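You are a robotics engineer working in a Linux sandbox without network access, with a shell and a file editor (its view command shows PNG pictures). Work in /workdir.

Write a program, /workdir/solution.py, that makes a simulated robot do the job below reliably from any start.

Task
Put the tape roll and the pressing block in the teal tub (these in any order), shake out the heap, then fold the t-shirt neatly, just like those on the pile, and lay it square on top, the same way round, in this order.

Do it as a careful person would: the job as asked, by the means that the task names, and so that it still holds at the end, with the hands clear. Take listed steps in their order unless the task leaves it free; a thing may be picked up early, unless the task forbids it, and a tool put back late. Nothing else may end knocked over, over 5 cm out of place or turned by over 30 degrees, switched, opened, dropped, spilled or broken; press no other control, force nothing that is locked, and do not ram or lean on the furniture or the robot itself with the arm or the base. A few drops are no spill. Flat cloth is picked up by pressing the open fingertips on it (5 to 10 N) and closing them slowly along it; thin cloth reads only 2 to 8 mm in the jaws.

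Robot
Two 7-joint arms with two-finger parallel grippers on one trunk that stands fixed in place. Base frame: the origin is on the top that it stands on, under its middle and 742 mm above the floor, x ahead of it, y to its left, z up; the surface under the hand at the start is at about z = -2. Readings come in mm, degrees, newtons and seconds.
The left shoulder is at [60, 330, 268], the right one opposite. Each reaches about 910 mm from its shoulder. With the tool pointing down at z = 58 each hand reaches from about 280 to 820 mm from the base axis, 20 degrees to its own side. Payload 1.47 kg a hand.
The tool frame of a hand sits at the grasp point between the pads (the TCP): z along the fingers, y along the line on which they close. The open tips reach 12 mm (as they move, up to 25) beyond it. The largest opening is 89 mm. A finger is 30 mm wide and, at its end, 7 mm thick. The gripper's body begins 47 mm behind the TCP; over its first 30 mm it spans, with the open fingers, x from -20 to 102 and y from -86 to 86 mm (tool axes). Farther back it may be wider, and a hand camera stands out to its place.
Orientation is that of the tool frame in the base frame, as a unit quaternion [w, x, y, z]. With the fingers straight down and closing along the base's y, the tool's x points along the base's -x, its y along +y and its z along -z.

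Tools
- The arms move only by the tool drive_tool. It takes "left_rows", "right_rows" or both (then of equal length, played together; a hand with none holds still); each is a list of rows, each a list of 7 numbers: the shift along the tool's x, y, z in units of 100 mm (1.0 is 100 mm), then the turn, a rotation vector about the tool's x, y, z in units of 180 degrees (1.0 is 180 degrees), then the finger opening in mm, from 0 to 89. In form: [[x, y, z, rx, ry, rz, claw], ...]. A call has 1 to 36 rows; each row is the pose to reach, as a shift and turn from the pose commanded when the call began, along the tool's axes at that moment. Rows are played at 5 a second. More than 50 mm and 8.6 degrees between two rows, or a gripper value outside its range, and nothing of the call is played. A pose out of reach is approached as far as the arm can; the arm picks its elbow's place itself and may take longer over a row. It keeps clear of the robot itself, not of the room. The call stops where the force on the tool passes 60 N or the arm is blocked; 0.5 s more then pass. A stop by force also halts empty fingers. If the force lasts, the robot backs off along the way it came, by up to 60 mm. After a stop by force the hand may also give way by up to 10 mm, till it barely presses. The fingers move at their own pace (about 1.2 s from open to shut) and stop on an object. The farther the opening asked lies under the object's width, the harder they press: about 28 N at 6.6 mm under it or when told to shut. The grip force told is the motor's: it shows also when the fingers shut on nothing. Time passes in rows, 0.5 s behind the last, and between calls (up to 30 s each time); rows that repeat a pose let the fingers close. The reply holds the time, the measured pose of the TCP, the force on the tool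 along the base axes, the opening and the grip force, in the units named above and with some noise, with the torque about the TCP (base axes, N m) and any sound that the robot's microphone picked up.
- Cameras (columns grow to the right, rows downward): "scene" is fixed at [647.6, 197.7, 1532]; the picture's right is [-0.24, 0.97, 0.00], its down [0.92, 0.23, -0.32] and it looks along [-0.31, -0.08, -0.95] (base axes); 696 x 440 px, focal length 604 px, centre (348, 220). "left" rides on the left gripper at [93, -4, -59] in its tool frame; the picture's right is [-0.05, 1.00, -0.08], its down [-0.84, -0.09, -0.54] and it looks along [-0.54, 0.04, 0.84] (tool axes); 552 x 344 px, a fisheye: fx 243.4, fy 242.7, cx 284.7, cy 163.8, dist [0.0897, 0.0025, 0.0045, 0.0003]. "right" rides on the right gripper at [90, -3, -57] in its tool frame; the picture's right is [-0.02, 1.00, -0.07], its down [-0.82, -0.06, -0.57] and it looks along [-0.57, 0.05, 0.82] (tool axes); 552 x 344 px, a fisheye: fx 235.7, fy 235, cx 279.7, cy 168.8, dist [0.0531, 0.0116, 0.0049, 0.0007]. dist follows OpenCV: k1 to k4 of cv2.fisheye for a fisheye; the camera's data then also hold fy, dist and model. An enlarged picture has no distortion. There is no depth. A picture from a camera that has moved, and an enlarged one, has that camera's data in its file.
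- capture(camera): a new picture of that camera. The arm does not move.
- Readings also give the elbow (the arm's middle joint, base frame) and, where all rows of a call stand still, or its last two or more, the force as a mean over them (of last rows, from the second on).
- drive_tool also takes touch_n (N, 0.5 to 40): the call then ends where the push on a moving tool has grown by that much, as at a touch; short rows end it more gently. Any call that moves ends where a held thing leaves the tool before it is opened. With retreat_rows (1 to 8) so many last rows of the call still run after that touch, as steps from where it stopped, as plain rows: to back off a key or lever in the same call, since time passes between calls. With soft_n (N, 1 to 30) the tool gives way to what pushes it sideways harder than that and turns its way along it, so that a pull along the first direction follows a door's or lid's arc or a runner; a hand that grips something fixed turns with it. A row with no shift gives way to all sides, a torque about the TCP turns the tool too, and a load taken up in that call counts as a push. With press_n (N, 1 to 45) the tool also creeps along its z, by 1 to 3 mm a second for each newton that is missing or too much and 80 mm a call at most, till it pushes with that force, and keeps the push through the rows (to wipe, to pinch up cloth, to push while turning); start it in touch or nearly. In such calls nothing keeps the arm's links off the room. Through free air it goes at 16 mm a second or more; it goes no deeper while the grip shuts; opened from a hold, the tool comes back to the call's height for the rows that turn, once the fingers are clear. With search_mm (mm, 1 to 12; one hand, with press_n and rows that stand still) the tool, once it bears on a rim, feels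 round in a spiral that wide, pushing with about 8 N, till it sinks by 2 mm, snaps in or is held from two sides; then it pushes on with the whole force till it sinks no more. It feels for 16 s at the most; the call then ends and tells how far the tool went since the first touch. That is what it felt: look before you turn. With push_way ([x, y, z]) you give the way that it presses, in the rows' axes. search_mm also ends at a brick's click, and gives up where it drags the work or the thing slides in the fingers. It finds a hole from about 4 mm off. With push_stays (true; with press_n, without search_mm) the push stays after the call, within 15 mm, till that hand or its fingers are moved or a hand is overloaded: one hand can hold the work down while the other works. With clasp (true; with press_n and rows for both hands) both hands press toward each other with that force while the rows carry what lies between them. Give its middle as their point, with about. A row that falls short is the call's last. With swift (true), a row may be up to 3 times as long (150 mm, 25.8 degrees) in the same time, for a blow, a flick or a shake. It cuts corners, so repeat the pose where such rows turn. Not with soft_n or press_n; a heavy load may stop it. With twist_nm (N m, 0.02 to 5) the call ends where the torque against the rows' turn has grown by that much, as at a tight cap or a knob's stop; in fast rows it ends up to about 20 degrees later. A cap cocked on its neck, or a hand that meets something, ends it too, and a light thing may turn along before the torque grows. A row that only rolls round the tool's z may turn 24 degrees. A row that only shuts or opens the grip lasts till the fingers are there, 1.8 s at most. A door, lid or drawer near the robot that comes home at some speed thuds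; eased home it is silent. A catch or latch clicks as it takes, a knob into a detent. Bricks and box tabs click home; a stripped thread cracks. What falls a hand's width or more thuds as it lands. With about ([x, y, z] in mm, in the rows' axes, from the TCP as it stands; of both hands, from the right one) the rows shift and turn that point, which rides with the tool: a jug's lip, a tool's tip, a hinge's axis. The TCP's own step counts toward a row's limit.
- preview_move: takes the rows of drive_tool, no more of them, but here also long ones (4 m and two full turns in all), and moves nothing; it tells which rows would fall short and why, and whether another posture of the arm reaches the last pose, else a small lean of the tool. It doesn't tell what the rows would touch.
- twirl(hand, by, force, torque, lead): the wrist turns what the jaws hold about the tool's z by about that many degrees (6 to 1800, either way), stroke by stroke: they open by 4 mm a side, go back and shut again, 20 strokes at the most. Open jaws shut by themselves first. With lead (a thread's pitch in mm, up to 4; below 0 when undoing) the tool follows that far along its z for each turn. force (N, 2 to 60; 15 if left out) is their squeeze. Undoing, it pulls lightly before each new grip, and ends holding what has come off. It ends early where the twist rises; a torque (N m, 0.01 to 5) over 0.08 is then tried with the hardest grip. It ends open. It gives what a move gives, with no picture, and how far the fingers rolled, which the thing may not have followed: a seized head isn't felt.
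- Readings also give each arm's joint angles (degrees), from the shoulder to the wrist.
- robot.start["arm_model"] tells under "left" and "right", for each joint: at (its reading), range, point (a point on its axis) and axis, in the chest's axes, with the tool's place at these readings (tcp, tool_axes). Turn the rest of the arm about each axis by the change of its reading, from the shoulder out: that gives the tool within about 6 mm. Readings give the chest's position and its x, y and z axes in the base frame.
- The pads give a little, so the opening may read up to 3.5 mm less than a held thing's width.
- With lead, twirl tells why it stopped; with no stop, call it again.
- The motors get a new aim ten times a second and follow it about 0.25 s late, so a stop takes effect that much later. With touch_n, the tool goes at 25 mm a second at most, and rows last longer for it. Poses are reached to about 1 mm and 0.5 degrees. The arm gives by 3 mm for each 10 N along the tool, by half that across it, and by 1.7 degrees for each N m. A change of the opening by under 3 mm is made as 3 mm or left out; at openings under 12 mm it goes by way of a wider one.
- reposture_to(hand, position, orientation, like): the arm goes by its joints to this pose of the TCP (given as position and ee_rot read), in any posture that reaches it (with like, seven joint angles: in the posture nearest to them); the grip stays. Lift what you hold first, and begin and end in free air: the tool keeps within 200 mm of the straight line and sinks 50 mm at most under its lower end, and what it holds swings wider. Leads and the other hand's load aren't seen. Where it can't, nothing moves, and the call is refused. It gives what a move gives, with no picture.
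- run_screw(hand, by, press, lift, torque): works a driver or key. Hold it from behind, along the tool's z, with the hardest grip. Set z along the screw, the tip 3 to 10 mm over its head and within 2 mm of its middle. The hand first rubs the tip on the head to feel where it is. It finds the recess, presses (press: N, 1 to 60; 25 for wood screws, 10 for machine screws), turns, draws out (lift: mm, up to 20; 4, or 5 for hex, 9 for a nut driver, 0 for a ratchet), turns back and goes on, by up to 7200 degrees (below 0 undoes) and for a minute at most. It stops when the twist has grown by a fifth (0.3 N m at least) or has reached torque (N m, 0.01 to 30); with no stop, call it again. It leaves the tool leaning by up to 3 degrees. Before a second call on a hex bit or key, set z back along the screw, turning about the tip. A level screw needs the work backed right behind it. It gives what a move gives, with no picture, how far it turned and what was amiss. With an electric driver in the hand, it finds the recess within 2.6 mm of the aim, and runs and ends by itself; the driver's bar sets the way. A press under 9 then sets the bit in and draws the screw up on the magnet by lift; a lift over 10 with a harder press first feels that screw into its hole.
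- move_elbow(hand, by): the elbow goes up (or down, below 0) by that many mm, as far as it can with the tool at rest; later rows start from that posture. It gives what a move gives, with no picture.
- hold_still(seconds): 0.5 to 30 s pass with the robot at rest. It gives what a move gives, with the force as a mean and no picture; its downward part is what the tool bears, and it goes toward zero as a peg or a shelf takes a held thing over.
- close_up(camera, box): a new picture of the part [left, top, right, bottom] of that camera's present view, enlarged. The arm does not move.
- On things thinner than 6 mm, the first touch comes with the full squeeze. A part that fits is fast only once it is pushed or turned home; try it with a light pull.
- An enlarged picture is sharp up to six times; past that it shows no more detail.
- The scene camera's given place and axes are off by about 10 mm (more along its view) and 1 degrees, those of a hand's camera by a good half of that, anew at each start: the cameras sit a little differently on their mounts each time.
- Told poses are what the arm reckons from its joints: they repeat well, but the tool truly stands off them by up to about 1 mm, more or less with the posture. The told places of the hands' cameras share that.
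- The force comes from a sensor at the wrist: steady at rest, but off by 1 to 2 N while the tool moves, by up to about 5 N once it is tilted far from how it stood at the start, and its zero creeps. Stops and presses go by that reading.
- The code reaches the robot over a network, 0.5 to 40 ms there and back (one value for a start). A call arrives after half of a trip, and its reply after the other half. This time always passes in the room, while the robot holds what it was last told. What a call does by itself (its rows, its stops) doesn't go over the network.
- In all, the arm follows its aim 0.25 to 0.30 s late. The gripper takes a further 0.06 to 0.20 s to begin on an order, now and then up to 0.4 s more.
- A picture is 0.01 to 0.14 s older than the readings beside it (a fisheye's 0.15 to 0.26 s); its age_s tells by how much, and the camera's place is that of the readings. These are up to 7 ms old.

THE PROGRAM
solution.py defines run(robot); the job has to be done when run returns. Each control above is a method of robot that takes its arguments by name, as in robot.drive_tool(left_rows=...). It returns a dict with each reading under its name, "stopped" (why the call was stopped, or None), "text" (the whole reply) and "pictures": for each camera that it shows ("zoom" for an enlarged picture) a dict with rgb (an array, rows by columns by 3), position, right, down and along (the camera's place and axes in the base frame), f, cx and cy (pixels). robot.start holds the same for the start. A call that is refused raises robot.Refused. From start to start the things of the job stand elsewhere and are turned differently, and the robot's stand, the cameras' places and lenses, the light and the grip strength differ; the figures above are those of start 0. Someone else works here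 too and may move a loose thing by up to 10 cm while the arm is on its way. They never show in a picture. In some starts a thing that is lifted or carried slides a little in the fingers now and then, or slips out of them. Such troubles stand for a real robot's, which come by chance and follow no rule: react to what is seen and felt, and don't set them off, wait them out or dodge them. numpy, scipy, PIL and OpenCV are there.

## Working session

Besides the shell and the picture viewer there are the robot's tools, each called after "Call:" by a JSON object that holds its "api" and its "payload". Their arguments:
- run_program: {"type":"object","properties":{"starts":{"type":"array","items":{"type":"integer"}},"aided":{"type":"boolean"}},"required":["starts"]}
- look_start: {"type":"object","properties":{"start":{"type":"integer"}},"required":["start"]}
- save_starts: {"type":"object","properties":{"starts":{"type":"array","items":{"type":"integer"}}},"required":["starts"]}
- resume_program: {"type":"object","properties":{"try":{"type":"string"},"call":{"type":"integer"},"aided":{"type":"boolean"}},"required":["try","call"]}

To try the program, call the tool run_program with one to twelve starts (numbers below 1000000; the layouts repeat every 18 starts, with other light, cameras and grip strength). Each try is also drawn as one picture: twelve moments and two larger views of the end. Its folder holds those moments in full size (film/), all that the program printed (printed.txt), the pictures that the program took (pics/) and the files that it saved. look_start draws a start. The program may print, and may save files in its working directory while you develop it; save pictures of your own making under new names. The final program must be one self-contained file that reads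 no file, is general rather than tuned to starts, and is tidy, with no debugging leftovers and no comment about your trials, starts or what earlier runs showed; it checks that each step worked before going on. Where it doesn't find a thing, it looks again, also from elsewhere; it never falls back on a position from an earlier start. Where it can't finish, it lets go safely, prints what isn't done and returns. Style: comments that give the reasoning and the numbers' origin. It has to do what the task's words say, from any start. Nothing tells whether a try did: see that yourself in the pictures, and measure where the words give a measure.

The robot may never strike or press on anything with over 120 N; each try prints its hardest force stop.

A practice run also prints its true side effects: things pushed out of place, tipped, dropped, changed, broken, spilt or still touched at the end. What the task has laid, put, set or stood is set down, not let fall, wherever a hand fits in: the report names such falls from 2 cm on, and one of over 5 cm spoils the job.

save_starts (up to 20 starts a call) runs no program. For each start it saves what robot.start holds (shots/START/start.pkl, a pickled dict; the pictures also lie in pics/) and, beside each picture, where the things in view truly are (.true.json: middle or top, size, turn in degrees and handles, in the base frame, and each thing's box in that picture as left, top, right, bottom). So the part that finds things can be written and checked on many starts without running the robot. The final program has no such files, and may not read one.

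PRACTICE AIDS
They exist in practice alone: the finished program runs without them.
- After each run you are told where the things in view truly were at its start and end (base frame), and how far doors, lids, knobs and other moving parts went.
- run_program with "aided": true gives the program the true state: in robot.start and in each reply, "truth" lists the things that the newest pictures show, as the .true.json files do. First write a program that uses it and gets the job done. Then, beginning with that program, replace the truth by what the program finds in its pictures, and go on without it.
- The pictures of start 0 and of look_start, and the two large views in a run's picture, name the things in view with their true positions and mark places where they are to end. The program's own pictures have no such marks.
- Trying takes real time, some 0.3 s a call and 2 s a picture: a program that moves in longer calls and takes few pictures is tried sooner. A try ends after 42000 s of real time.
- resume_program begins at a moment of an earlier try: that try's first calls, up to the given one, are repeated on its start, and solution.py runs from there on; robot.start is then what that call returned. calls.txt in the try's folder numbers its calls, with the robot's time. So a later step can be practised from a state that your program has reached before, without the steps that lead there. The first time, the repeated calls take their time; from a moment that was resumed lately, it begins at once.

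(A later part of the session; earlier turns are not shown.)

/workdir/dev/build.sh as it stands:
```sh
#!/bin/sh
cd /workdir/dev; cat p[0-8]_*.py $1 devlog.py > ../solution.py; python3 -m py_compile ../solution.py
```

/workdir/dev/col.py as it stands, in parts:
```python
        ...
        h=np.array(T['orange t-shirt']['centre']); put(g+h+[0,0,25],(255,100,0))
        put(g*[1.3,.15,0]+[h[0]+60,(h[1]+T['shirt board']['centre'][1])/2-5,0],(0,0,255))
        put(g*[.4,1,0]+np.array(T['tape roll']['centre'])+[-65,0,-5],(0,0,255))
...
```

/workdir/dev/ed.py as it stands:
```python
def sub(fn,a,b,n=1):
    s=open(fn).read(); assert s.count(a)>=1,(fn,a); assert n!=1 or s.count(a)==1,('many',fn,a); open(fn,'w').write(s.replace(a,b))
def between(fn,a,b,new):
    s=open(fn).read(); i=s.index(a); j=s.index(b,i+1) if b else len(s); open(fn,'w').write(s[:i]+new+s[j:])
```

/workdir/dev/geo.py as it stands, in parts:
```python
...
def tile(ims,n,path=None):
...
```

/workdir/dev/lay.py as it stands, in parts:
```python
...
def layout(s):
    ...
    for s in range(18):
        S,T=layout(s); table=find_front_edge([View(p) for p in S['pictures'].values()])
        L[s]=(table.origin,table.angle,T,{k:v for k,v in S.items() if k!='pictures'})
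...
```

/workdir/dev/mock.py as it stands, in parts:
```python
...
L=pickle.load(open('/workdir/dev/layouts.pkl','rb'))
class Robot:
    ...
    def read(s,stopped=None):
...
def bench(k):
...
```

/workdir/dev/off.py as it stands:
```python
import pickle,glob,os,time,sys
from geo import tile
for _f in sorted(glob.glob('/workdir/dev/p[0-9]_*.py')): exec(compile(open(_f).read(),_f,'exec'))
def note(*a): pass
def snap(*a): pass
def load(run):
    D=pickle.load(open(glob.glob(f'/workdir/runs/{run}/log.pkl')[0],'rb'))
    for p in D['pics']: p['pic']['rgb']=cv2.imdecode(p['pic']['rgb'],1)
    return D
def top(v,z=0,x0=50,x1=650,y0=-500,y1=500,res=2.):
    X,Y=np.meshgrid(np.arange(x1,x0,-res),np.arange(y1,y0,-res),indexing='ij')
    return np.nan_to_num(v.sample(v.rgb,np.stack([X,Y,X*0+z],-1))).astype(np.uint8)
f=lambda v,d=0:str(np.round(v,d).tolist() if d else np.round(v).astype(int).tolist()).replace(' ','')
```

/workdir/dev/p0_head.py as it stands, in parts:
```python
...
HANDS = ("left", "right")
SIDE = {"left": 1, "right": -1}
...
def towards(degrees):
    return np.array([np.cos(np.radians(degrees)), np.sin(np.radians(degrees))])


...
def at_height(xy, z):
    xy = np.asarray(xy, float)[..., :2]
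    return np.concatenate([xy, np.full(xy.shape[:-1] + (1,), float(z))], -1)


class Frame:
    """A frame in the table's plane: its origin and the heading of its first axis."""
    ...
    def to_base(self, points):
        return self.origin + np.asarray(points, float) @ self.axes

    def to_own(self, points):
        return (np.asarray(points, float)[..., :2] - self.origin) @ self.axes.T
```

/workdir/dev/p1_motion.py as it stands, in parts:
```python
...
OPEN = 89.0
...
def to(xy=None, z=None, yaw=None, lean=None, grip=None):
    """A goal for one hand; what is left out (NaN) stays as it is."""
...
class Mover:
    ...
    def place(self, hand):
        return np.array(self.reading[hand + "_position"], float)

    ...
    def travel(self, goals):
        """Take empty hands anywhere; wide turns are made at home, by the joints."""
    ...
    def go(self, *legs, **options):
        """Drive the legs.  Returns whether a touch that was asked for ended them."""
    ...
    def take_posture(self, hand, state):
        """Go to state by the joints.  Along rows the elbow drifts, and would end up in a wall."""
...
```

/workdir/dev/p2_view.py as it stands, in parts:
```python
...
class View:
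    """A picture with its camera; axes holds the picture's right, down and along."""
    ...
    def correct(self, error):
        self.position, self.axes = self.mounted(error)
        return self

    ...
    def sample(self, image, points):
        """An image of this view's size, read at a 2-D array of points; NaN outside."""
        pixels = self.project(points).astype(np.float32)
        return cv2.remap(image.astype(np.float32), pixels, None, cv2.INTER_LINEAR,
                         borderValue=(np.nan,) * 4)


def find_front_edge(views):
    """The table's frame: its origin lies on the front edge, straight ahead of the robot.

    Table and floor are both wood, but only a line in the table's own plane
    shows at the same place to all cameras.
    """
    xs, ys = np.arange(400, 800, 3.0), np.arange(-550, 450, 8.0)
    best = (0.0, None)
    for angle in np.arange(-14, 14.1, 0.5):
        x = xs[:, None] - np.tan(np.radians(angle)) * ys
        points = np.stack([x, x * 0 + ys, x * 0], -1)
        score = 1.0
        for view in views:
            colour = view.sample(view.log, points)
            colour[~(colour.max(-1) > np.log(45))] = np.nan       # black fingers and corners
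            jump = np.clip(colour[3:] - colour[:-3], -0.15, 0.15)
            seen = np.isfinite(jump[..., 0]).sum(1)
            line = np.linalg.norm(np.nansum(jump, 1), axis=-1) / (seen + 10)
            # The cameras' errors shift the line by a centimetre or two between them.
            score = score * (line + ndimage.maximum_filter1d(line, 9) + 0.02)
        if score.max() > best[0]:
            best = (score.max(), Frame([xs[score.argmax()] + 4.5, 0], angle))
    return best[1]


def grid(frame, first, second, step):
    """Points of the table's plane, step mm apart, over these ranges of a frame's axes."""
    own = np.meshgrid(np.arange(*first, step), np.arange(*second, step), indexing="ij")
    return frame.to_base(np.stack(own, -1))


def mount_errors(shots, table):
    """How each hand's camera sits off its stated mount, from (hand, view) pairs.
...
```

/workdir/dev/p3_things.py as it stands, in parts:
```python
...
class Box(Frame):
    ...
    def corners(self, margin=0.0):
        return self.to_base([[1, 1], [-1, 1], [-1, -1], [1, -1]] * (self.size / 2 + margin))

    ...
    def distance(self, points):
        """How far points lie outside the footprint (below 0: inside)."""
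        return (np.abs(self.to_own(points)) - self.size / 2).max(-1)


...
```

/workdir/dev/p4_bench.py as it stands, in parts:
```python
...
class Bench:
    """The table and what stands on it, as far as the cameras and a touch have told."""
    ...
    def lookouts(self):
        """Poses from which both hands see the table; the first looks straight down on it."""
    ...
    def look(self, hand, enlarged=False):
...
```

View /tmp/a.png

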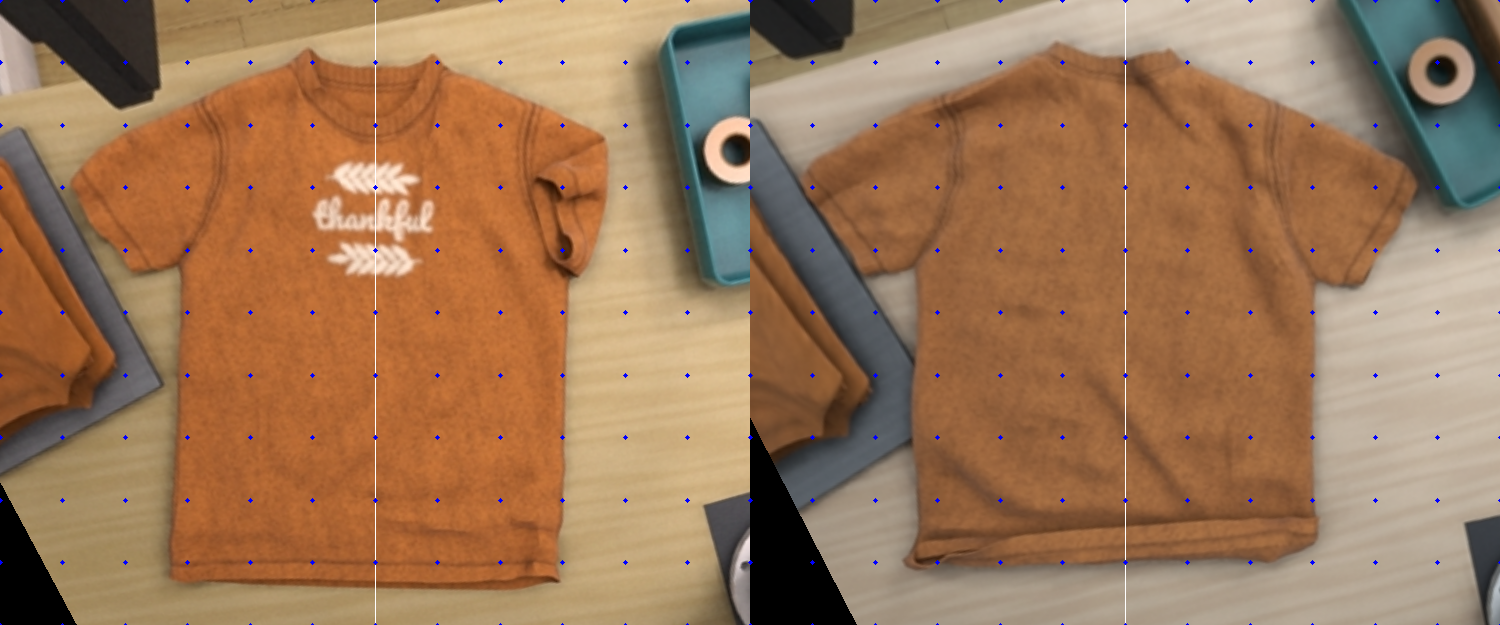

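```bash
cd /workdir/dev; cat > /tmp/a.py <<'E'
from mock import *
import lay
from off import top,tile
H=np.array([[0,156],[253,156],[250,195],[323,243],[345,228],[390,135],[415,68],[430,53]],float)
half=np.vstack([np.linspace(a,b,8) for a,b in zip(H,H[1:])]); out=np.vstack([half,(half*[1,-1])[::-1]])
body=np.clip(out,[-1,-156],[500,156])
spots=np.array([[15,140],[15,-140],[315,195],[315,-195]])
ims=[]
print(L[0][2]['shirt board'],[k for k in L[0][2]])
for k in range(18):
    b=bench(k); sh=np.array([a.points[0][:2] for a in b.mover.arms.values()]); best=(-1e9,)
    for x,y,a in product(range(100,260,10),range(-140,80,10),range(-36,25,4)):
        P=Frame([x,y],a); o=P.to_base(out); bo=P.to_base(body); sp=P.to_base(spots)
        room=np.array([b.pile.distance(bo).min()-10,b.pile.distance(o).min()+10,b.tub.distance(o).min()+15,b.pile.distance(sp).min()-40,b.tub.distance(sp).min()-25,-b.table.to_own(o)[:,0].max()+15,-P.to_own([0,0])[0]-75,np.linalg.norm(sp[:,None]-sh,axis=2).min()-170])
        s=-np.exp(-room/15).sum()-0.005*abs(a)
        if s>best[0]: best=(s,P,room)
    P=best[1]; print(k,round(b.table.origin[0]),P.origin,P.angle,best[2].round().astype(int).tolist(),'pile',b.pile.origin,round(b.pile.angle))
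    S,T=lay.layout(k)
    im=top(View(S['pictures']['scene']),0,-50,650,-500,450,3.6).copy()
    px=lambda p:np.stack([(450-p[...,1])/3.6,(650-p[...,0])/3.6],-1).astype(np.int32)
    cv2.polylines(im,[px(P.to_base(out))],True,(255,0,0),1); cv2.polylines(im,[px(b.pile.corners()),px(b.tub.corners())],True,(0,0,255),1)
    cv2.putText(im,str(k),(5,15),0,0.5,(255,255,0),1); ims.append(im)
tile(ims,6,'/tmp/a.png')
E
python3 - < /tmp/a.py
```

```text
{'name': 'shirt board', 'centre': [372.0, 283.0, 2.0], 'size': [207.0, 275.0, 8.0], 'yaw': 97.0, 'tilt': 0, 'foot_top_z': [-2.0, 6.0], 'box': [184, -16, 339, 156]} ['tape roll', 'teal tub', 'pressing block', 'orange t-shirt', 'folded orange t-shirt', 'shirt board']
0 528 [100.  20.] -20.0 [38, 58, 34, 72, 39, 18, 12, 40] pile [376. 289.] 8
1 588 [120.  30.] -24.0 [48, 56, 26, 42, 37, 71, 22, 51] pile [395. 291.] 79
2 500 [100. -10.] 4.0 [74, 26, 29, 24, 36, -15, 24, 23] pile [314. 351.] 8
3 600 [110.  10.] -32.0 [29, 49, 16, 55, 33, 92, 13, 44] pile [397. 234.] 1
4 572 [120.  10.] -16.0 [11, 31, 37, 61, 44, 36, 38, 35] pile [342. 267.] 26
5 566 [130.  30.] -36.0 [19, 39, 8, 58, 26, 39, 13, 41] pile [394. 231.] -73
6 618 [160.  20.] -16.0 [27, 46, 28, 33, 37, 41, 73, 55] pile [454. 275.] 14
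7 546 [100.  10.] -12.0 [15, 35, 29, 31, 37, 28, 21, 32] pile [305. 280.] 8
8 606 [130.  30.] -28.0 [38, 58, 19, 81, 34, 73, 26, 60] pile [400. 282.] 22
9 560 [100.  10.] -4.0 [26, 35, 21, 29, 26, 41, 24, 22] pile [294. 317.] 13
10 500 [100. -20.] -8.0 [-24, -5, -7, 10, 2, -20, 27, 3] pile [307. 203.] 81
11 536 [100.  10.] -20.0 [21, 30, 9, 22, 16, 21, 16, 33] pile [388. 236.] 2
12 588 [140. -10.] 0.0 [28, 45, 21, 35, 30, 30, 65, 33] pile [345. 318.] 25
13 600 [130.  10.] -4.0 [53, 59, 50, 51, 59, 48, 54, 35] pile [371. 348.] 16
14 512 [100. -10.] -4.0 [11, 18, 16, 10, 25, -5, 25, 15] pile [312. 277.] 16
15 582 [130.   0.] 8.0 [66, 32, 26, 29, 34, 32, 54, 30] pile [296. 371.] 15
16 528 [100. -10.] 0.0 [75, 36, 22, 22, 27, 10, 25, 18] pile [274. 332.] 3
17 608 [140.  20.] -16.0 [47, 48, 43, 41, 52, 56, 54, 49] pile [420. 292.] 1
```

View /tmp/a.png

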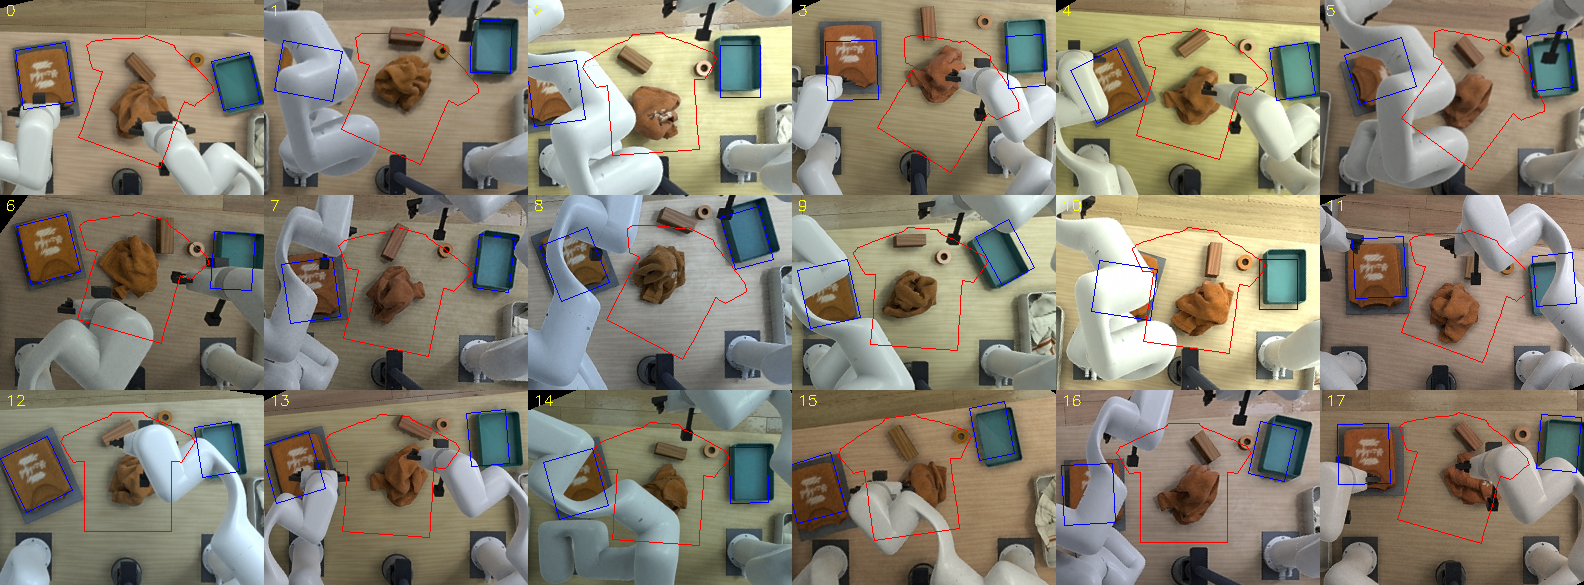

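Call:
{"api": "save_starts", "payload": {"starts": [36,37,54,55,72,73,38,39,40,41,42,43,44,45,46,47,48,49,50,51]}}

```text
shots/36: start.pkl, pics/000_scene.true.json, pics/000_right.true.json, pics/000_left.true.json
shots/37: start.pkl, pics/000_scene.true.json, pics/000_right.true.json, pics/000_left.true.json
shots/54: start.pkl, pics/000_scene.true.json, pics/000_right.true.json, pics/000_left.true.json
shots/55: start.pkl, pics/000_scene.true.json, pics/000_right.true.json, pics/000_left.true.json
shots/72: start.pkl, pics/000_scene.true.json, pics/000_right.true.json, pics/000_left.true.json
shots/73: start.pkl, pics/000_scene.true.json, pics/000_right.true.json, pics/000_left.true.json
shots/38: start.pkl, pics/000_scene.true.json, pics/000_right.true.json, pics/000_left.true.json
shots/39: start.pkl, pics/000_scene.true.json, pics/000_right.true.json, pics/000_left.true.json
shots/40: start.pkl, pics/000_scene.true.json, pics/000_right.true.json, pics/000_left.true.json
shots/41: start.pkl, pics/000_scene.true.json, pics/000_right.true.json, pics/000_left.true.json
shots/42: start.pkl, pics/000_scene.true.json, pics/000_right.true.json, pics/000_left.true.json
shots/43: start.pkl, pics/000_scene.true.json, pics/000_right.true.json, pics/000_left.true.json
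shots/44: start.pkl, pics/000_scene.true.json, pics/000_right.true.json, pics/000_left.true.json
shots/45: start.pkl, pics/000_scene.true.json, pics/000_right.true.json, pics/000_left.true.json
shots/46: start.pkl, pics/000_scene.true.json, pics/000_right.true.json, pics/000_left.true.json
shots/47: start.pkl, pics/000_scene.true.json, pics/000_right.true.json, pics/000_left.true.json
shots/48: start.pkl, pics/000_scene.true.json, pics/000_right.true.json, pics/000_left.true.json
shots/49: start.pkl, pics/000_scene.true.json, pics/000_right.true.json, pics/000_left.true.json
shots/50: start.pkl, pics/000_scene.true.json, pics/000_right.true.json, pics/000_left.true.json
shots/51: start.pkl, pics/000_scene.true.json, pics/000_right.true.json, pics/000_left.true.json
```

```bash
cd /workdir/dev; cat > t_edge.py <<'E'
from off import *
import collections
R=collections.defaultdict(list); S={}
for d in glob.glob('/workdir/shots/*/start.pkl'): S[int(d.split('/')[-2])]=pickle.load(open(d,'rb'))
for s in range(18,30): S[s]=pickle.load(open(f'/workdir/runs/010_start{s}/log.pkl','rb'))['start']
for s in sorted(S):
    t=find_front_edge([View(p) for p in S[s]['pictures'].values()]); R[s%18].append(f"{s}:{t.origin[0]:.0f}/{t.angle}")
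for k in sorted(R): print(*R[k])
tile([top(View(p),0,300,850,-550,450,2.5) for s in (18,19) for p in S[s]['pictures'].values()],3,'/tmp/a.png')
E
python3 t_edge.py
```

```text
0:528/-2.0 18:732/-2.5 36:536/-2.5 54:522/-2.5 72:534/-2.0
1:588/2.0 19:768/1.0 37:780/0.5 55:506/-1.5 73:548/6.0
2:500/3.0 20:494/2.5 38:500/2.5
3:600/-3.0 21:594/-4.0 39:602/-4.0
4:572/-3.5 22:572/-3.0 40:570/-3.0
5:566/-4.5 23:588/-5.0 41:594/-3.5
6:618/-4.0 24:594/-5.0 42:620/-5.0
7:546/-1.0 25:548/-0.5 43:456/5.0
8:606/4.5 26:608/4.5 44:602/4.0
9:560/3.5 27:572/4.0 45:746/4.5
10:500/-6.0 28:498/-5.5 46:750/-7.0
11:536/-5.5 29:582/-5.0 47:708/-6.0
12:588/3.0 48:594/2.5
13:600/6.0 49:596/5.5
14:512/-2.5 50:494/-3.0
15:582/6.5 51:768/6.5
16:528/3.5
17:608/0.0
```

View /tmp/a.png

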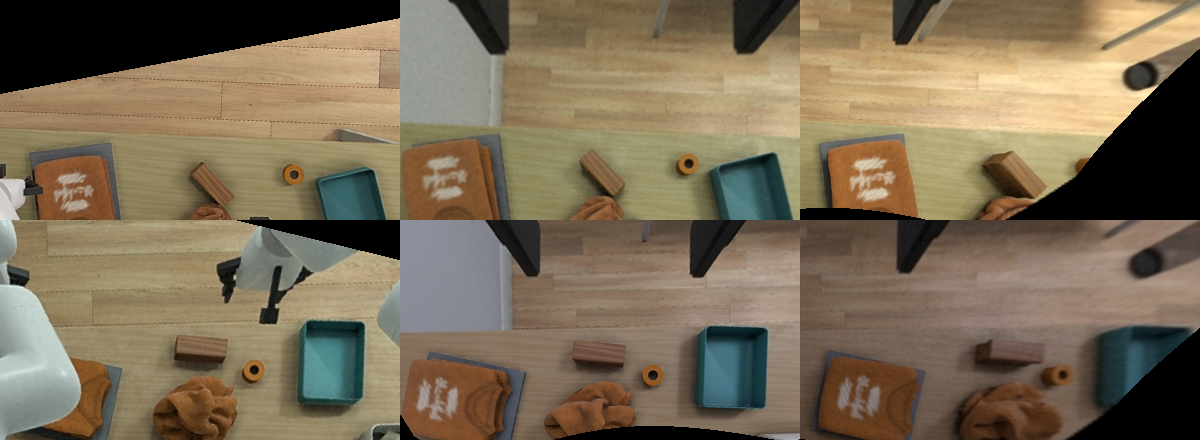

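```bash
cd /workdir/dev; cat > e8.py <<'E'
def find_front_edge(v): return Frame([620,0],0)
def run(robot):
    b=Bench(robot); first=b.lookouts()[0]
    b.mover.go({"right": first["right"]})
    for hand in HANDS[::-1]: b.mover.take_posture(hand, first[hand])
    L=b.lookouts(); L.insert(1,{h:to([550,SIDE[h]*170],380,0,[-5,0],OPEN) for h in HANDS})
    for l in L:
        b.mover.travel(l)
        for h in HANDS: b.look(h); b.look(h,True)
E
./build.sh e8.py
```

```text
(no output)
```

Call:
{"api": "run_program", "payload": {"starts": [18,19,37,55,73,43,46,47]}}

```text
start 18: the program ran to its end; ended at 22 s after 28 calls; force stops 0; side effects: none; picture: runs/012_start18/film.png
truly, at the start (base frame, mm): tape roll middle [441.0, -259.0, 7.0], turned -97.0 degrees; teal tub top [356.0, -401.0, 2.0], turned 103.0 degrees; pressing block middle [417.0, -55.0, 16.0], turned -136.0 degrees; orange t-shirt middle [263.0, -34.0, 33.0], its own corners (two of the hem, then the upper outer ends) [[272.0, 9.0, -1.0], [290.0, -42.0, 0.0], [268.0, -150.0, -1.0], [207.0, 7.0, -1.0]], the middle of its top edge [261.0, -64.0, 55.0], 18% lying open; folded orange t-shirt middle [376.0, 289.0, 36.0]; folded orange t-shirt middle [371.0, 282.0, 16.0]; shirt board middle [372.0, 283.0, 2.0], turned 97.0 degrees
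truly, at the end (base frame, mm): tape roll middle [441.0, -259.0, 7.0], turned -97.0 degrees; teal tub top [356.0, -401.0, 2.0], turned 103.0 degrees; pressing block middle [417.0, -55.0, 16.0], turned -136.0 degrees; orange t-shirt middle [263.0, -34.0, 33.0], its own corners (two of the hem, then the upper outer ends) [[272.0, 9.0, -1.0], [290.0, -42.0, 0.0], [268.0, -150.0, -1.0], [207.0, 7.0, -1.0]], the middle of its top edge [261.0, -64.0, 55.0], 18% lying open; folded orange t-shirt middle [376.0, 289.0, 36.0]; folded orange t-shirt middle [371.0, 282.0, 16.0]; shirt board middle [372.0, 283.0, 2.0], turned 97.0 degrees; teal tub middle [356.0, -401.0, 17.0], turned 103.0 degrees

start 19: the program ran to its end; ended at 23 s after 28 calls; force stops 0; side effects: none; picture: runs/012_start19/film.png
truly, at the start (base frame, mm): tape roll middle [466.0, -181.0, 7.0], turned -82.0 degrees; teal tub top [482.0, -367.0, 1.0], turned 88.0 degrees; pressing block middle [517.0, -49.0, 15.0], turned 85.0 degrees; orange t-shirt middle [355.0, -36.0, 26.0], its own corners (two of the hem, then the upper outer ends) [[363.0, -132.0, -1.0], [315.0, -80.0, -1.0], [331.0, 36.0, -1.0], [398.0, -107.0, -1.0]], the middle of its top edge [357.0, 26.0, 7.0], 21% lying open; folded orange t-shirt middle [395.0, 291.0, 35.0]; folded orange t-shirt middle [400.0, 284.0, 15.0]; shirt board middle [400.0, 284.0, 1.0], turned 168.0 degrees; teal tub middle [482.0, -367.0, 17.0], turned 88.0 degrees
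truly, at the end (base frame, mm): tape roll middle [466.0, -181.0, 7.0], turned -82.0 degrees; teal tub top [482.0, -367.0, 1.0], turned 88.0 degrees; pressing block middle [517.0, -49.0, 15.0], turned 85.0 degrees; orange t-shirt middle [355.0, -36.0, 26.0], its own corners (two of the hem, then the upper outer ends) [[363.0, -132.0, -1.0], [315.0, -80.0, -1.0], [331.0, 36.0, -1.0], [398.0, -107.0, -1.0]], the middle of its top edge [357.0, 26.0, 7.0], 21% lying open; folded orange t-shirt middle [395.0, 291.0, 35.0]; folded orange t-shirt middle [400.0, 284.0, 15.0]; shirt board middle [400.0, 284.0, 1.0], turned 168.0 degrees; teal tub middle [482.0, -367.0, 17.0], turned 88.0 degrees

start 37: the program ran to its end; ended at 22 s after 28 calls; force stops 0; side effects: none; picture: runs/012_start37/film.png
truly, at the start (base frame, mm): tape roll middle [466.0, -181.0, 7.0], turned -82.0 degrees; teal tub top [482.0, -367.0, 1.0], turned 88.0 degrees; pressing block middle [517.0, -49.0, 15.0], turned 85.0 degrees; orange t-shirt middle [355.0, -36.0, 26.0], its own corners (two of the hem, then the upper outer ends) [[363.0, -132.0, -1.0], [315.0, -80.0, -1.0], [331.0, 36.0, -1.0], [398.0, -107.0, -1.0]], the middle of its top edge [357.0, 26.0, 7.0], 21% lying open; folded orange t-shirt middle [395.0, 291.0, 35.0]; folded orange t-shirt middle [400.0, 284.0, 15.0]; shirt board middle [400.0, 284.0, 1.0], turned 168.0 degrees; teal tub middle [482.0, -367.0, 17.0], turned 88.0 degrees
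truly, at the end (base frame, mm): tape roll middle [466.0, -181.0, 7.0], turned -82.0 degrees; teal tub top [482.0, -367.0, 1.0], turned 88.0 degrees; pressing block middle [517.0, -49.0, 15.0], turned 85.0 degrees; orange t-shirt middle [355.0, -36.0, 26.0], its own corners (two of the hem, then the upper outer ends) [[363.0, -132.0, -1.0], [315.0, -80.0, -1.0], [331.0, 36.0, -1.0], [398.0, -107.0, -1.0]], the middle of its top edge [357.0, 26.0, 7.0], 21% lying open; folded orange t-shirt middle [395.0, 291.0, 35.0]; folded orange t-shirt middle [400.0, 284.0, 15.0]; shirt board middle [400.0, 284.0, 1.0], turned 168.0 degrees; teal tub middle [482.0, -367.0, 17.0], turned 88.0 degrees

start 55: the program ran to its end; ended at 18 s after 28 calls; force stops 0; side effects: none; picture: runs/012_start55/film.png
truly, at the start (base frame, mm): tape roll middle [466.0, -181.0, 7.0], turned -82.0 degrees; teal tub top [482.0, -367.0, 1.0], turned 88.0 degrees; pressing block middle [517.0, -49.0, 15.0], turned 85.0 degrees; orange t-shirt middle [355.0, -36.0, 26.0], its own corners (two of the hem, then the upper outer ends) [[363.0, -132.0, -1.0], [315.0, -80.0, -1.0], [331.0, 36.0, -1.0], [398.0, -107.0, -1.0]], the middle of its top edge [357.0, 26.0, 7.0], 21% lying open; folded orange t-shirt middle [395.0, 291.0, 35.0]; folded orange t-shirt middle [400.0, 284.0, 15.0]; shirt board middle [400.0, 284.0, 1.0], turned 168.0 degrees
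truly, at the end (base frame, mm): tape roll middle [466.0, -181.0, 7.0], turned -82.0 degrees; teal tub top [482.0, -367.0, 1.0], turned 88.0 degrees; pressing block middle [517.0, -49.0, 15.0], turned 85.0 degrees; orange t-shirt middle [355.0, -36.0, 26.0], its own corners (two of the hem, then the upper outer ends) [[363.0, -132.0, -1.0], [315.0, -80.0, -1.0], [331.0, 36.0, -1.0], [398.0, -107.0, -1.0]], the middle of its top edge [357.0, 26.0, 7.0], 21% lying open; folded orange t-shirt middle [395.0, 291.0, 35.0]; folded orange t-shirt middle [400.0, 284.0, 15.0]; shirt board middle [400.0, 284.0, 1.0], turned 168.0 degrees; teal tub middle [482.0, -367.0, 17.0], turned 88.0 degrees

start 73: the program ran to its end; ended at 18 s after 28 calls; force stops 0; side effects: none; picture: runs/012_start73/film.png
truly, at the start (base frame, mm): tape roll middle [466.0, -181.0, 7.0], turned -82.0 degrees; teal tub top [482.0, -367.0, 1.0], turned 88.0 degrees; pressing block middle [517.0, -49.0, 15.0], turned 85.0 degrees; orange t-shirt middle [355.0, -36.0, 26.0], its own corners (two of the hem, then the upper outer ends) [[363.0, -132.0, -1.0], [315.0, -80.0, -1.0], [331.0, 36.0, -1.0], [398.0, -107.0, -1.0]], the middle of its top edge [357.0, 26.0, 7.0], 21% lying open; folded orange t-shirt middle [395.0, 291.0, 35.0]; folded orange t-shirt middle [400.0, 284.0, 15.0]; shirt board middle [400.0, 284.0, 1.0], turned 168.0 degrees
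truly, at the end (base frame, mm): tape roll middle [466.0, -181.0, 7.0], turned -82.0 degrees; teal tub top [482.0, -367.0, 1.0], turned 88.0 degrees; pressing block middle [517.0, -49.0, 15.0], turned 85.0 degrees; orange t-shirt middle [355.0, -36.0, 26.0], its own corners (two of the hem, then the upper outer ends) [[363.0, -132.0, -1.0], [315.0, -80.0, -1.0], [331.0, 36.0, -1.0], [398.0, -107.0, -1.0]], the middle of its top edge [357.0, 26.0, 7.0], 21% lying open; folded orange t-shirt middle [395.0, 291.0, 35.0]; folded orange t-shirt middle [400.0, 284.0, 15.0]; shirt board middle [400.0, 284.0, 1.0], turned 168.0 degrees; teal tub middle [482.0, -367.0, 17.0], turned 88.0 degrees

start 43: the program ran to its end; ended at 23 s after 28 calls; force stops 0; side effects: none; picture: runs/012_start43/film.png
truly, at the start (base frame, mm): tape roll middle [442.0, -202.0, 8.0], turned -79.0 degrees; teal tub top [404.0, -379.0, 1.0], turned 83.0 degrees; pressing block middle [466.0, -18.0, 14.0], turned 155.0 degrees; orange t-shirt middle [279.0, -13.0, 32.0], its own corners (two of the hem, then the upper outer ends) [[287.0, 31.0, -1.0], [306.0, -20.0, -1.0], [286.0, -128.0, -2.0], [222.0, 28.0, -2.0]], the middle of its top edge [278.0, -42.0, 54.0], 18% lying open; folded orange t-shirt middle [305.0, 280.0, 35.0]; folded orange t-shirt middle [300.0, 273.0, 15.0]; shirt board middle [301.0, 274.0, 1.0], turned 97.0 degrees
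truly, at the end (base frame, mm): tape roll middle [442.0, -202.0, 8.0], turned -79.0 degrees; teal tub top [404.0, -379.0, 1.0], turned 83.0 degrees; pressing block middle [466.0, -18.0, 14.0], turned 155.0 degrees; orange t-shirt middle [279.0, -13.0, 32.0], its own corners (two of the hem, then the upper outer ends) [[287.0, 31.0, -1.0], [306.0, -20.0, -1.0], [286.0, -128.0, -2.0], [222.0, 28.0, -2.0]], the middle of its top edge [278.0, -42.0, 54.0], 18% lying open; folded orange t-shirt middle [305.0, 280.0, 35.0]; folded orange t-shirt middle [300.0, 273.0, 15.0]; shirt board middle [301.0, 274.0, 1.0], turned 97.0 degrees; teal tub middle [404.0, -379.0, 19.0], turned 83.0 degrees

start 46: the program ran to its end; ended at 22 s after 28 calls; force stops 0; side effects: none; picture: runs/012_start46/film.png
truly, at the start (base frame, mm): tape roll middle [383.0, -216.0, 5.0], turned -123.0 degrees; teal tub top [328.0, -351.0, -2.0], turned 90.0 degrees; pressing block middle [390.0, -104.0, 12.0], turned 174.0 degrees; orange t-shirt middle [221.0, -76.0, 26.0], its own corners (two of the hem, then the upper outer ends) [[300.0, -79.0, -4.0], [227.0, -81.0, -4.0], [182.0, 27.0, -4.0], [268.0, -158.0, -4.0]], the middle of its top edge [140.0, -45.0, 0.0], 20% lying open; folded orange t-shirt middle [307.0, 203.0, 32.0]; folded orange t-shirt middle [299.0, 199.0, 12.0]; shirt board middle [300.0, 199.0, -2.0], turned 73.0 degrees; teal tub middle [328.0, -351.0, 14.0], turned 90.0 degrees
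truly, at the end (base frame, mm): tape roll middle [383.0, -216.0, 5.0], turned -123.0 degrees; teal tub top [328.0, -351.0, -2.0], turned 90.0 degrees; pressing block middle [390.0, -104.0, 12.0], turned 174.0 degrees; orange t-shirt middle [221.0, -76.0, 26.0], its own corners (two of the hem, then the upper outer ends) [[300.0, -79.0, -4.0], [227.0, -81.0, -4.0], [182.0, 27.0, -4.0], [268.0, -158.0, -4.0]], the middle of its top edge [140.0, -45.0, 0.0], 20% lying open; folded orange t-shirt middle [307.0, 203.0, 32.0]; folded orange t-shirt middle [299.0, 199.0, 12.0]; shirt board middle [300.0, 199.0, -2.0], turned 73.0 degrees; teal tub middle [328.0, -351.0, 14.0], turned 90.0 degrees

start 47: the program ran to its end; ended at 19 s after 28 calls; force stops 0; side effects: none; picture: runs/012_start47/film.png
truly, at the start (base frame, mm): tape roll middle [423.0, -238.0, 4.0], turned -60.0 degrees; teal tub top [345.0, -394.0, -2.0], turned 95.0 degrees; pressing block middle [434.0, -111.0, 12.0], turned -6.0 degrees; orange t-shirt middle [266.0, -44.0, 25.0], its own corners (two of the hem, then the upper outer ends) [[249.0, -2.0, -5.0], [261.0, -31.0, -3.0], [243.0, -120.0, -5.0], [165.0, -6.0, -5.0]], the middle of its top edge [298.0, -104.0, 8.0], 19% lying open; folded orange t-shirt middle [388.0, 236.0, 32.0]; folded orange t-shirt middle [383.0, 230.0, 13.0]; shirt board middle [383.0, 230.0, -2.0], turned 91.0 degrees
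truly, at the end (base frame, mm): tape roll middle [423.0, -238.0, 4.0], turned -60.0 degrees; teal tub top [345.0, -394.0, -2.0], turned 95.0 degrees; pressing block middle [434.0, -111.0, 12.0], turned -6.0 degrees; orange t-shirt middle [266.0, -44.0, 25.0], its own corners (two of the hem, then the upper outer ends) [[249.0, -2.0, -5.0], [261.0, -31.0, -3.0], [243.0, -120.0, -5.0], [165.0, -6.0, -5.0]], the middle of its top edge [298.0, -104.0, 8.0], 19% lying open; folded orange t-shirt middle [388.0, 236.0, 32.0]; folded orange t-shirt middle [383.0, 230.0, 13.0]; shirt board middle [383.0, 230.0, -2.0], turned 91.0 degrees; teal tub middle [345.0, -394.0, 15.0], turned 95.0 degrees
```

```bash
cd /workdir/dev; python3 - <<'E'
from ed import *
s=open('p2_view.py').read(); a=s.index('def find_front_edge'); b=s.index('def grid(')
s=s[:a]+'''def find_front_edge(pairs):
    """The table's frame: its origin lies on the front edge, straight ahead of the robot.

    Table and floor may be of one colour.  But laid onto the table's plane, two
    views of one camera agree only up to the edge; beyond it the planks shift.
    """
    upright = Frame([0, 0], 0)
    plane, unlike = at_height(grid(upright, (330, 760), (-480, 420), 3), 0), []
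    for pair in pairs:
        first, second = (view.sample(view.log.mean(-1), plane) for view in pair)
        seen = ndimage.binary_erosion(np.minimum(first, second) > np.nanmedian(first) - 0.6, iterations=3)
        slope = ndimage.gaussian_filter(np.nan_to_num(first - second), (1.5, 3), order=(1, 0))
        size = ndimage.uniform_filter(np.abs(slope), 3)
        unlike.append(np.clip(np.log(size / np.median(size[seen]) + 1e-3), -0.7, 0.7) * seen)
    unlike, best = np.sum(unlike, 0), (0.0, None)
    for angle in np.arange(-12, 12.1, 0.5):
        strips = (Frame([0, 0], angle).to_own(plane)[..., 0] // 3).astype(int).ravel()
        total = np.cumsum(np.bincount(strips, unlike.ravel() - unlike.mean()))
        step = total[50:] - 2 * total[25:-25] + total[:-50]     # 75 mm beyond against 75 mm before
        if step.max() > best[0]:
            best = (step.max(), Frame([3 * (step.argmax() + 26) / towards(angle)[0], 0], angle))
    return best[1]


'''+s[b:]
open('p2_view.py','w').write(s)
E
cat > t_edge.py <<'E'
from off import *
ims=[]
for s in (18,19,37,55,73,43,46,47):
    P=load(f'012_start{s}')['pics']; V=[View(p['pic']) for p in P]; o=[]
    for pr in ([(V[0],V[4]),(V[2],V[6])],[(V[0],V[4])],[(V[2],V[6])],[(V[1],V[5]),(V[3],V[7])]):
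        t=find_front_edge(pr); o.append(f"{t.origin[0]:.0f}/{t.angle}")
    print(s,*o)
    t=find_front_edge([(V[0],V[4]),(V[2],V[6])])
    im=top(V[4],0,330,760,-480,420,2.5).copy(); q=t.to_base([[0,420],[0,-480]]); q=np.c_[(420-q[:,1])/2.5,(760-q[:,0])/2.5]
    for u in np.linspace(q[0],q[1],12): cv2.circle(im,tuple(u.astype(int).tolist()),1,(0,0,255),-1)
    ims.append(im)
tile(ims,4,'/tmp/a.png')
E
python3 t_edge.py
```

```text
18 519/-2.0 529/-3.5 493/3.0 522/-2.5
19 567/0.5 576/-1.0 669/-12.0 573/-1.0
37 579/0.0 576/0.5 582/1.0 582/1.5
55 573/2.0 576/1.0 669/-12.0 573/-1.0
73 573/-0.5 570/-0.5 582/1.5 579/1.0
43 540/-1.0 537/-0.5 543/-1.0 540/-0.5
46 492/-6.0 492/-6.5 491/-5.5 495/-6.0
47 536/-5.0 536/-5.5 536/-5.0 536/-5.0
```

View /tmp/a.png

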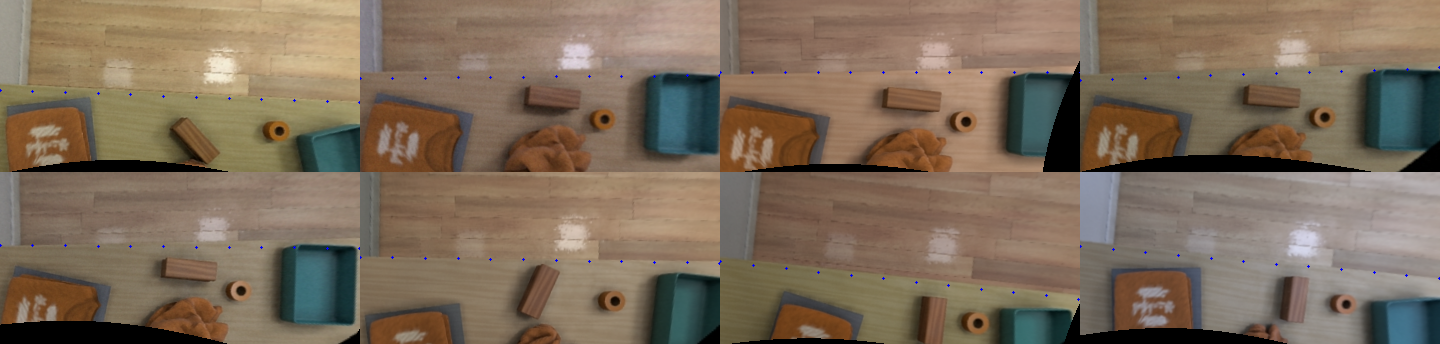

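```bash
cd /workdir/dev; python3 - <<'E'
from ed import *
s=open('p2_view.py').read(); a=s.index('    upright = Frame'); b=s.index('def grid(')
s=s[:a]+'''    plane, unlike = at_height(grid(Frame([0, 0], 0), (330, 760), (-480, 420), 3), 0), 0.0
    for pair in pairs:
        first, second = (view.sample(view.log[..., 1], plane) for view in pair)
        # The fingers and the things on the table shift too, but they are darker than wood.
        wood = (first > np.nanmedian(first) - 0.3) & (second > np.nanmedian(second) - 0.3)
        wood = ndimage.binary_erosion(wood, iterations=5)
        slope = ndimage.gaussian_filter(np.nan_to_num(first - second), (1.5, 3), order=(1, 0))
        size = ndimage.uniform_filter(np.abs(slope), 3)
        unlike = unlike + np.clip(np.log(size / np.median(size[wood]) + 1e-3) + 0.35, -0.5, 0.5) * wood
    best = (-np.inf, None)
    for angle in np.arange(-12, 12.1, 0.5):
        strips = (Frame([0, 0], angle).to_own(plane)[..., 0] // 3).astype(int).ravel()
        total = np.cumsum(np.bincount(strips, unlike.ravel(), 320))
        step = total[80:] - 2 * total[40:-40] + total[:-80]     # 120 mm beyond against 120 mm before
        if step.max() > best[0]:
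            best = (step.max(), Frame([3 * (step.argmax() + 41) / towards(angle)[0], 0], angle))
    return best[1]


'''+s[b:]
open('p2_view.py','w').write(s)
sub('t_edge.py',"[(V[1],V[5]),(V[3],V[7])]):","[(V[1],V[5])],[(V[3],V[7])],list(zip(V[:4],V[4:8]))):")
E
python3 t_edge.py
```

```text
18 519/-2.5 523/-3.0 504/1.0 521/-4.5 522/-2.5 519/-2.5
19 560/4.5 570/-1.5 666/-12.0 579/0.0 557/5.0 560/4.5
37 579/1.5 576/0.5 579/2.0 576/0.5 580/2.5 579/1.5
55 571/2.5 579/2.0 529/9.5 586/3.0 561/5.5 573/1.5
73 556/4.0 531/-1.0 579/2.0 557/5.0 579/2.0 576/1.5
43 537/-1.0 537/-1.0 540/-1.0 537/-1.0 546/-0.5 540/-1.0
46 492/-6.0 492/-6.5 491/-5.5 497/-5.0 488/-5.0 492/-6.0
47 527/-4.5 524/-5.0 533/-5.0 524/-5.0 536/-5.0 533/-5.5
```

```bash
cd /workdir/dev; python3 - <<'E'
from ed import *
s=open('p2_view.py').read(); a=s.index('def find_front_edge'); b=s.index('def grid(')
s=s[:a]+'''def find_front_edge(views):
    """The table's frame: its origin lies on the front edge, straight ahead of the robot.

    Table and floor are both wood.  But from view to view the floor's planks
    shift, and only a line in the table's own plane stays in its place.
    """
    plane, lines = at_height(grid(Frame([0, 0], 0), (380, 760), (-480, 420), 2), 0), []
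    for view in views:
        slope = ndimage.gaussian_filter(view.sample(view.log, plane), (1.5, 8, 0), order=(1, 0, 0), truncate=2)
        size = np.linalg.norm(slope, axis=-1)
        lines.append(np.clip(np.log(size / np.nanmedian(size) + 1e-3), -0.5, 1.2))
    everywhere, best = np.nansum(lines, 0).ravel(), (-np.inf, None)
    for angle in np.arange(-12, 12.1, 0.25):
        strips = (Frame([0, 0], angle).to_own(plane)[..., 0] // 2).astype(int).ravel()
        score = np.bincount(strips, everywhere)
        score = score - ndimage.median_filter(score, 25)
        if score.max() > best[0]:
            best = (score.max(), Frame([(2 * score.argmax() + 1) / towards(angle)[0], 0], angle))
            ratio = score.max() / score[abs(np.arange(len(score)) - score.argmax()) > 8].max()  #dev
    best[1].ratio = ratio; note('edge', best[1].origin, best[1].angle, ratio)  #dev
    return best[1]


'''+s[b:]
open('p2_view.py','w').write(s)
E
cat > t_edge.py <<'E'
from off import *
for s in (18,19,37,55,73,43,46,47):
    P=load(f'012_start{s}')['pics']; V=[View(p['pic']) for p in P]; o=[]; del V[4:8],P[4:8]
    M=mount_errors([(p['cam'],v) for p,v in zip(P[1::2],V[1::2])],Frame([620,0],0))
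    for p,v in zip(P,V): v.correct(M[p['cam']])
    for pr in (V[::2],V[1::2],V,V[::4],V[2::4]):
        t=find_front_edge(pr); o.append(f"{t.origin[0]:.0f}/{t.angle}({t.ratio:.1f})")
    print(s,*o)
E
python3 t_edge.py 2>&1 | grep -v -i warn
```

```text
18 535/-2.25(2.8) 535/-2.25(2.6) 535/-2.25(2.8) 535/-2.0(2.0) 536/-2.5(2.8)
19 589/1.75(3.6) 589/1.75(3.3) 589/1.75(3.5) 587/1.25(2.8) 589/1.75(3.5)
37 591/1.5(4.4) 589/1.75(4.1) 589/1.5(4.2) 589/1.25(3.1) 591/1.5(4.7)
55 591/1.5(3.8) 591/1.75(3.7) 591/1.75(4.1) 593/2.0(3.6) 591/1.75(4.8)
73 589/1.25(2.7) 589/1.75(3.4) 589/1.25(3.0) 585/0.75(2.0) 589/1.75(3.1)
43 547/-1.25(4.2) 547/-1.25(3.2) 547/-1.25(4.1) 547/-1.25(3.0) 547/-1.0(3.4)
46 502/-6.0(4.5) 502/-6.0(3.7) 502/-6.0(4.1) 502/-6.0(2.6) 504/-6.0(3.2)
47 536/-5.75(3.0) 536/-5.75(3.6) 536/-5.75(3.7) 536/-5.75(1.6) 535/-5.5(3.5)
```

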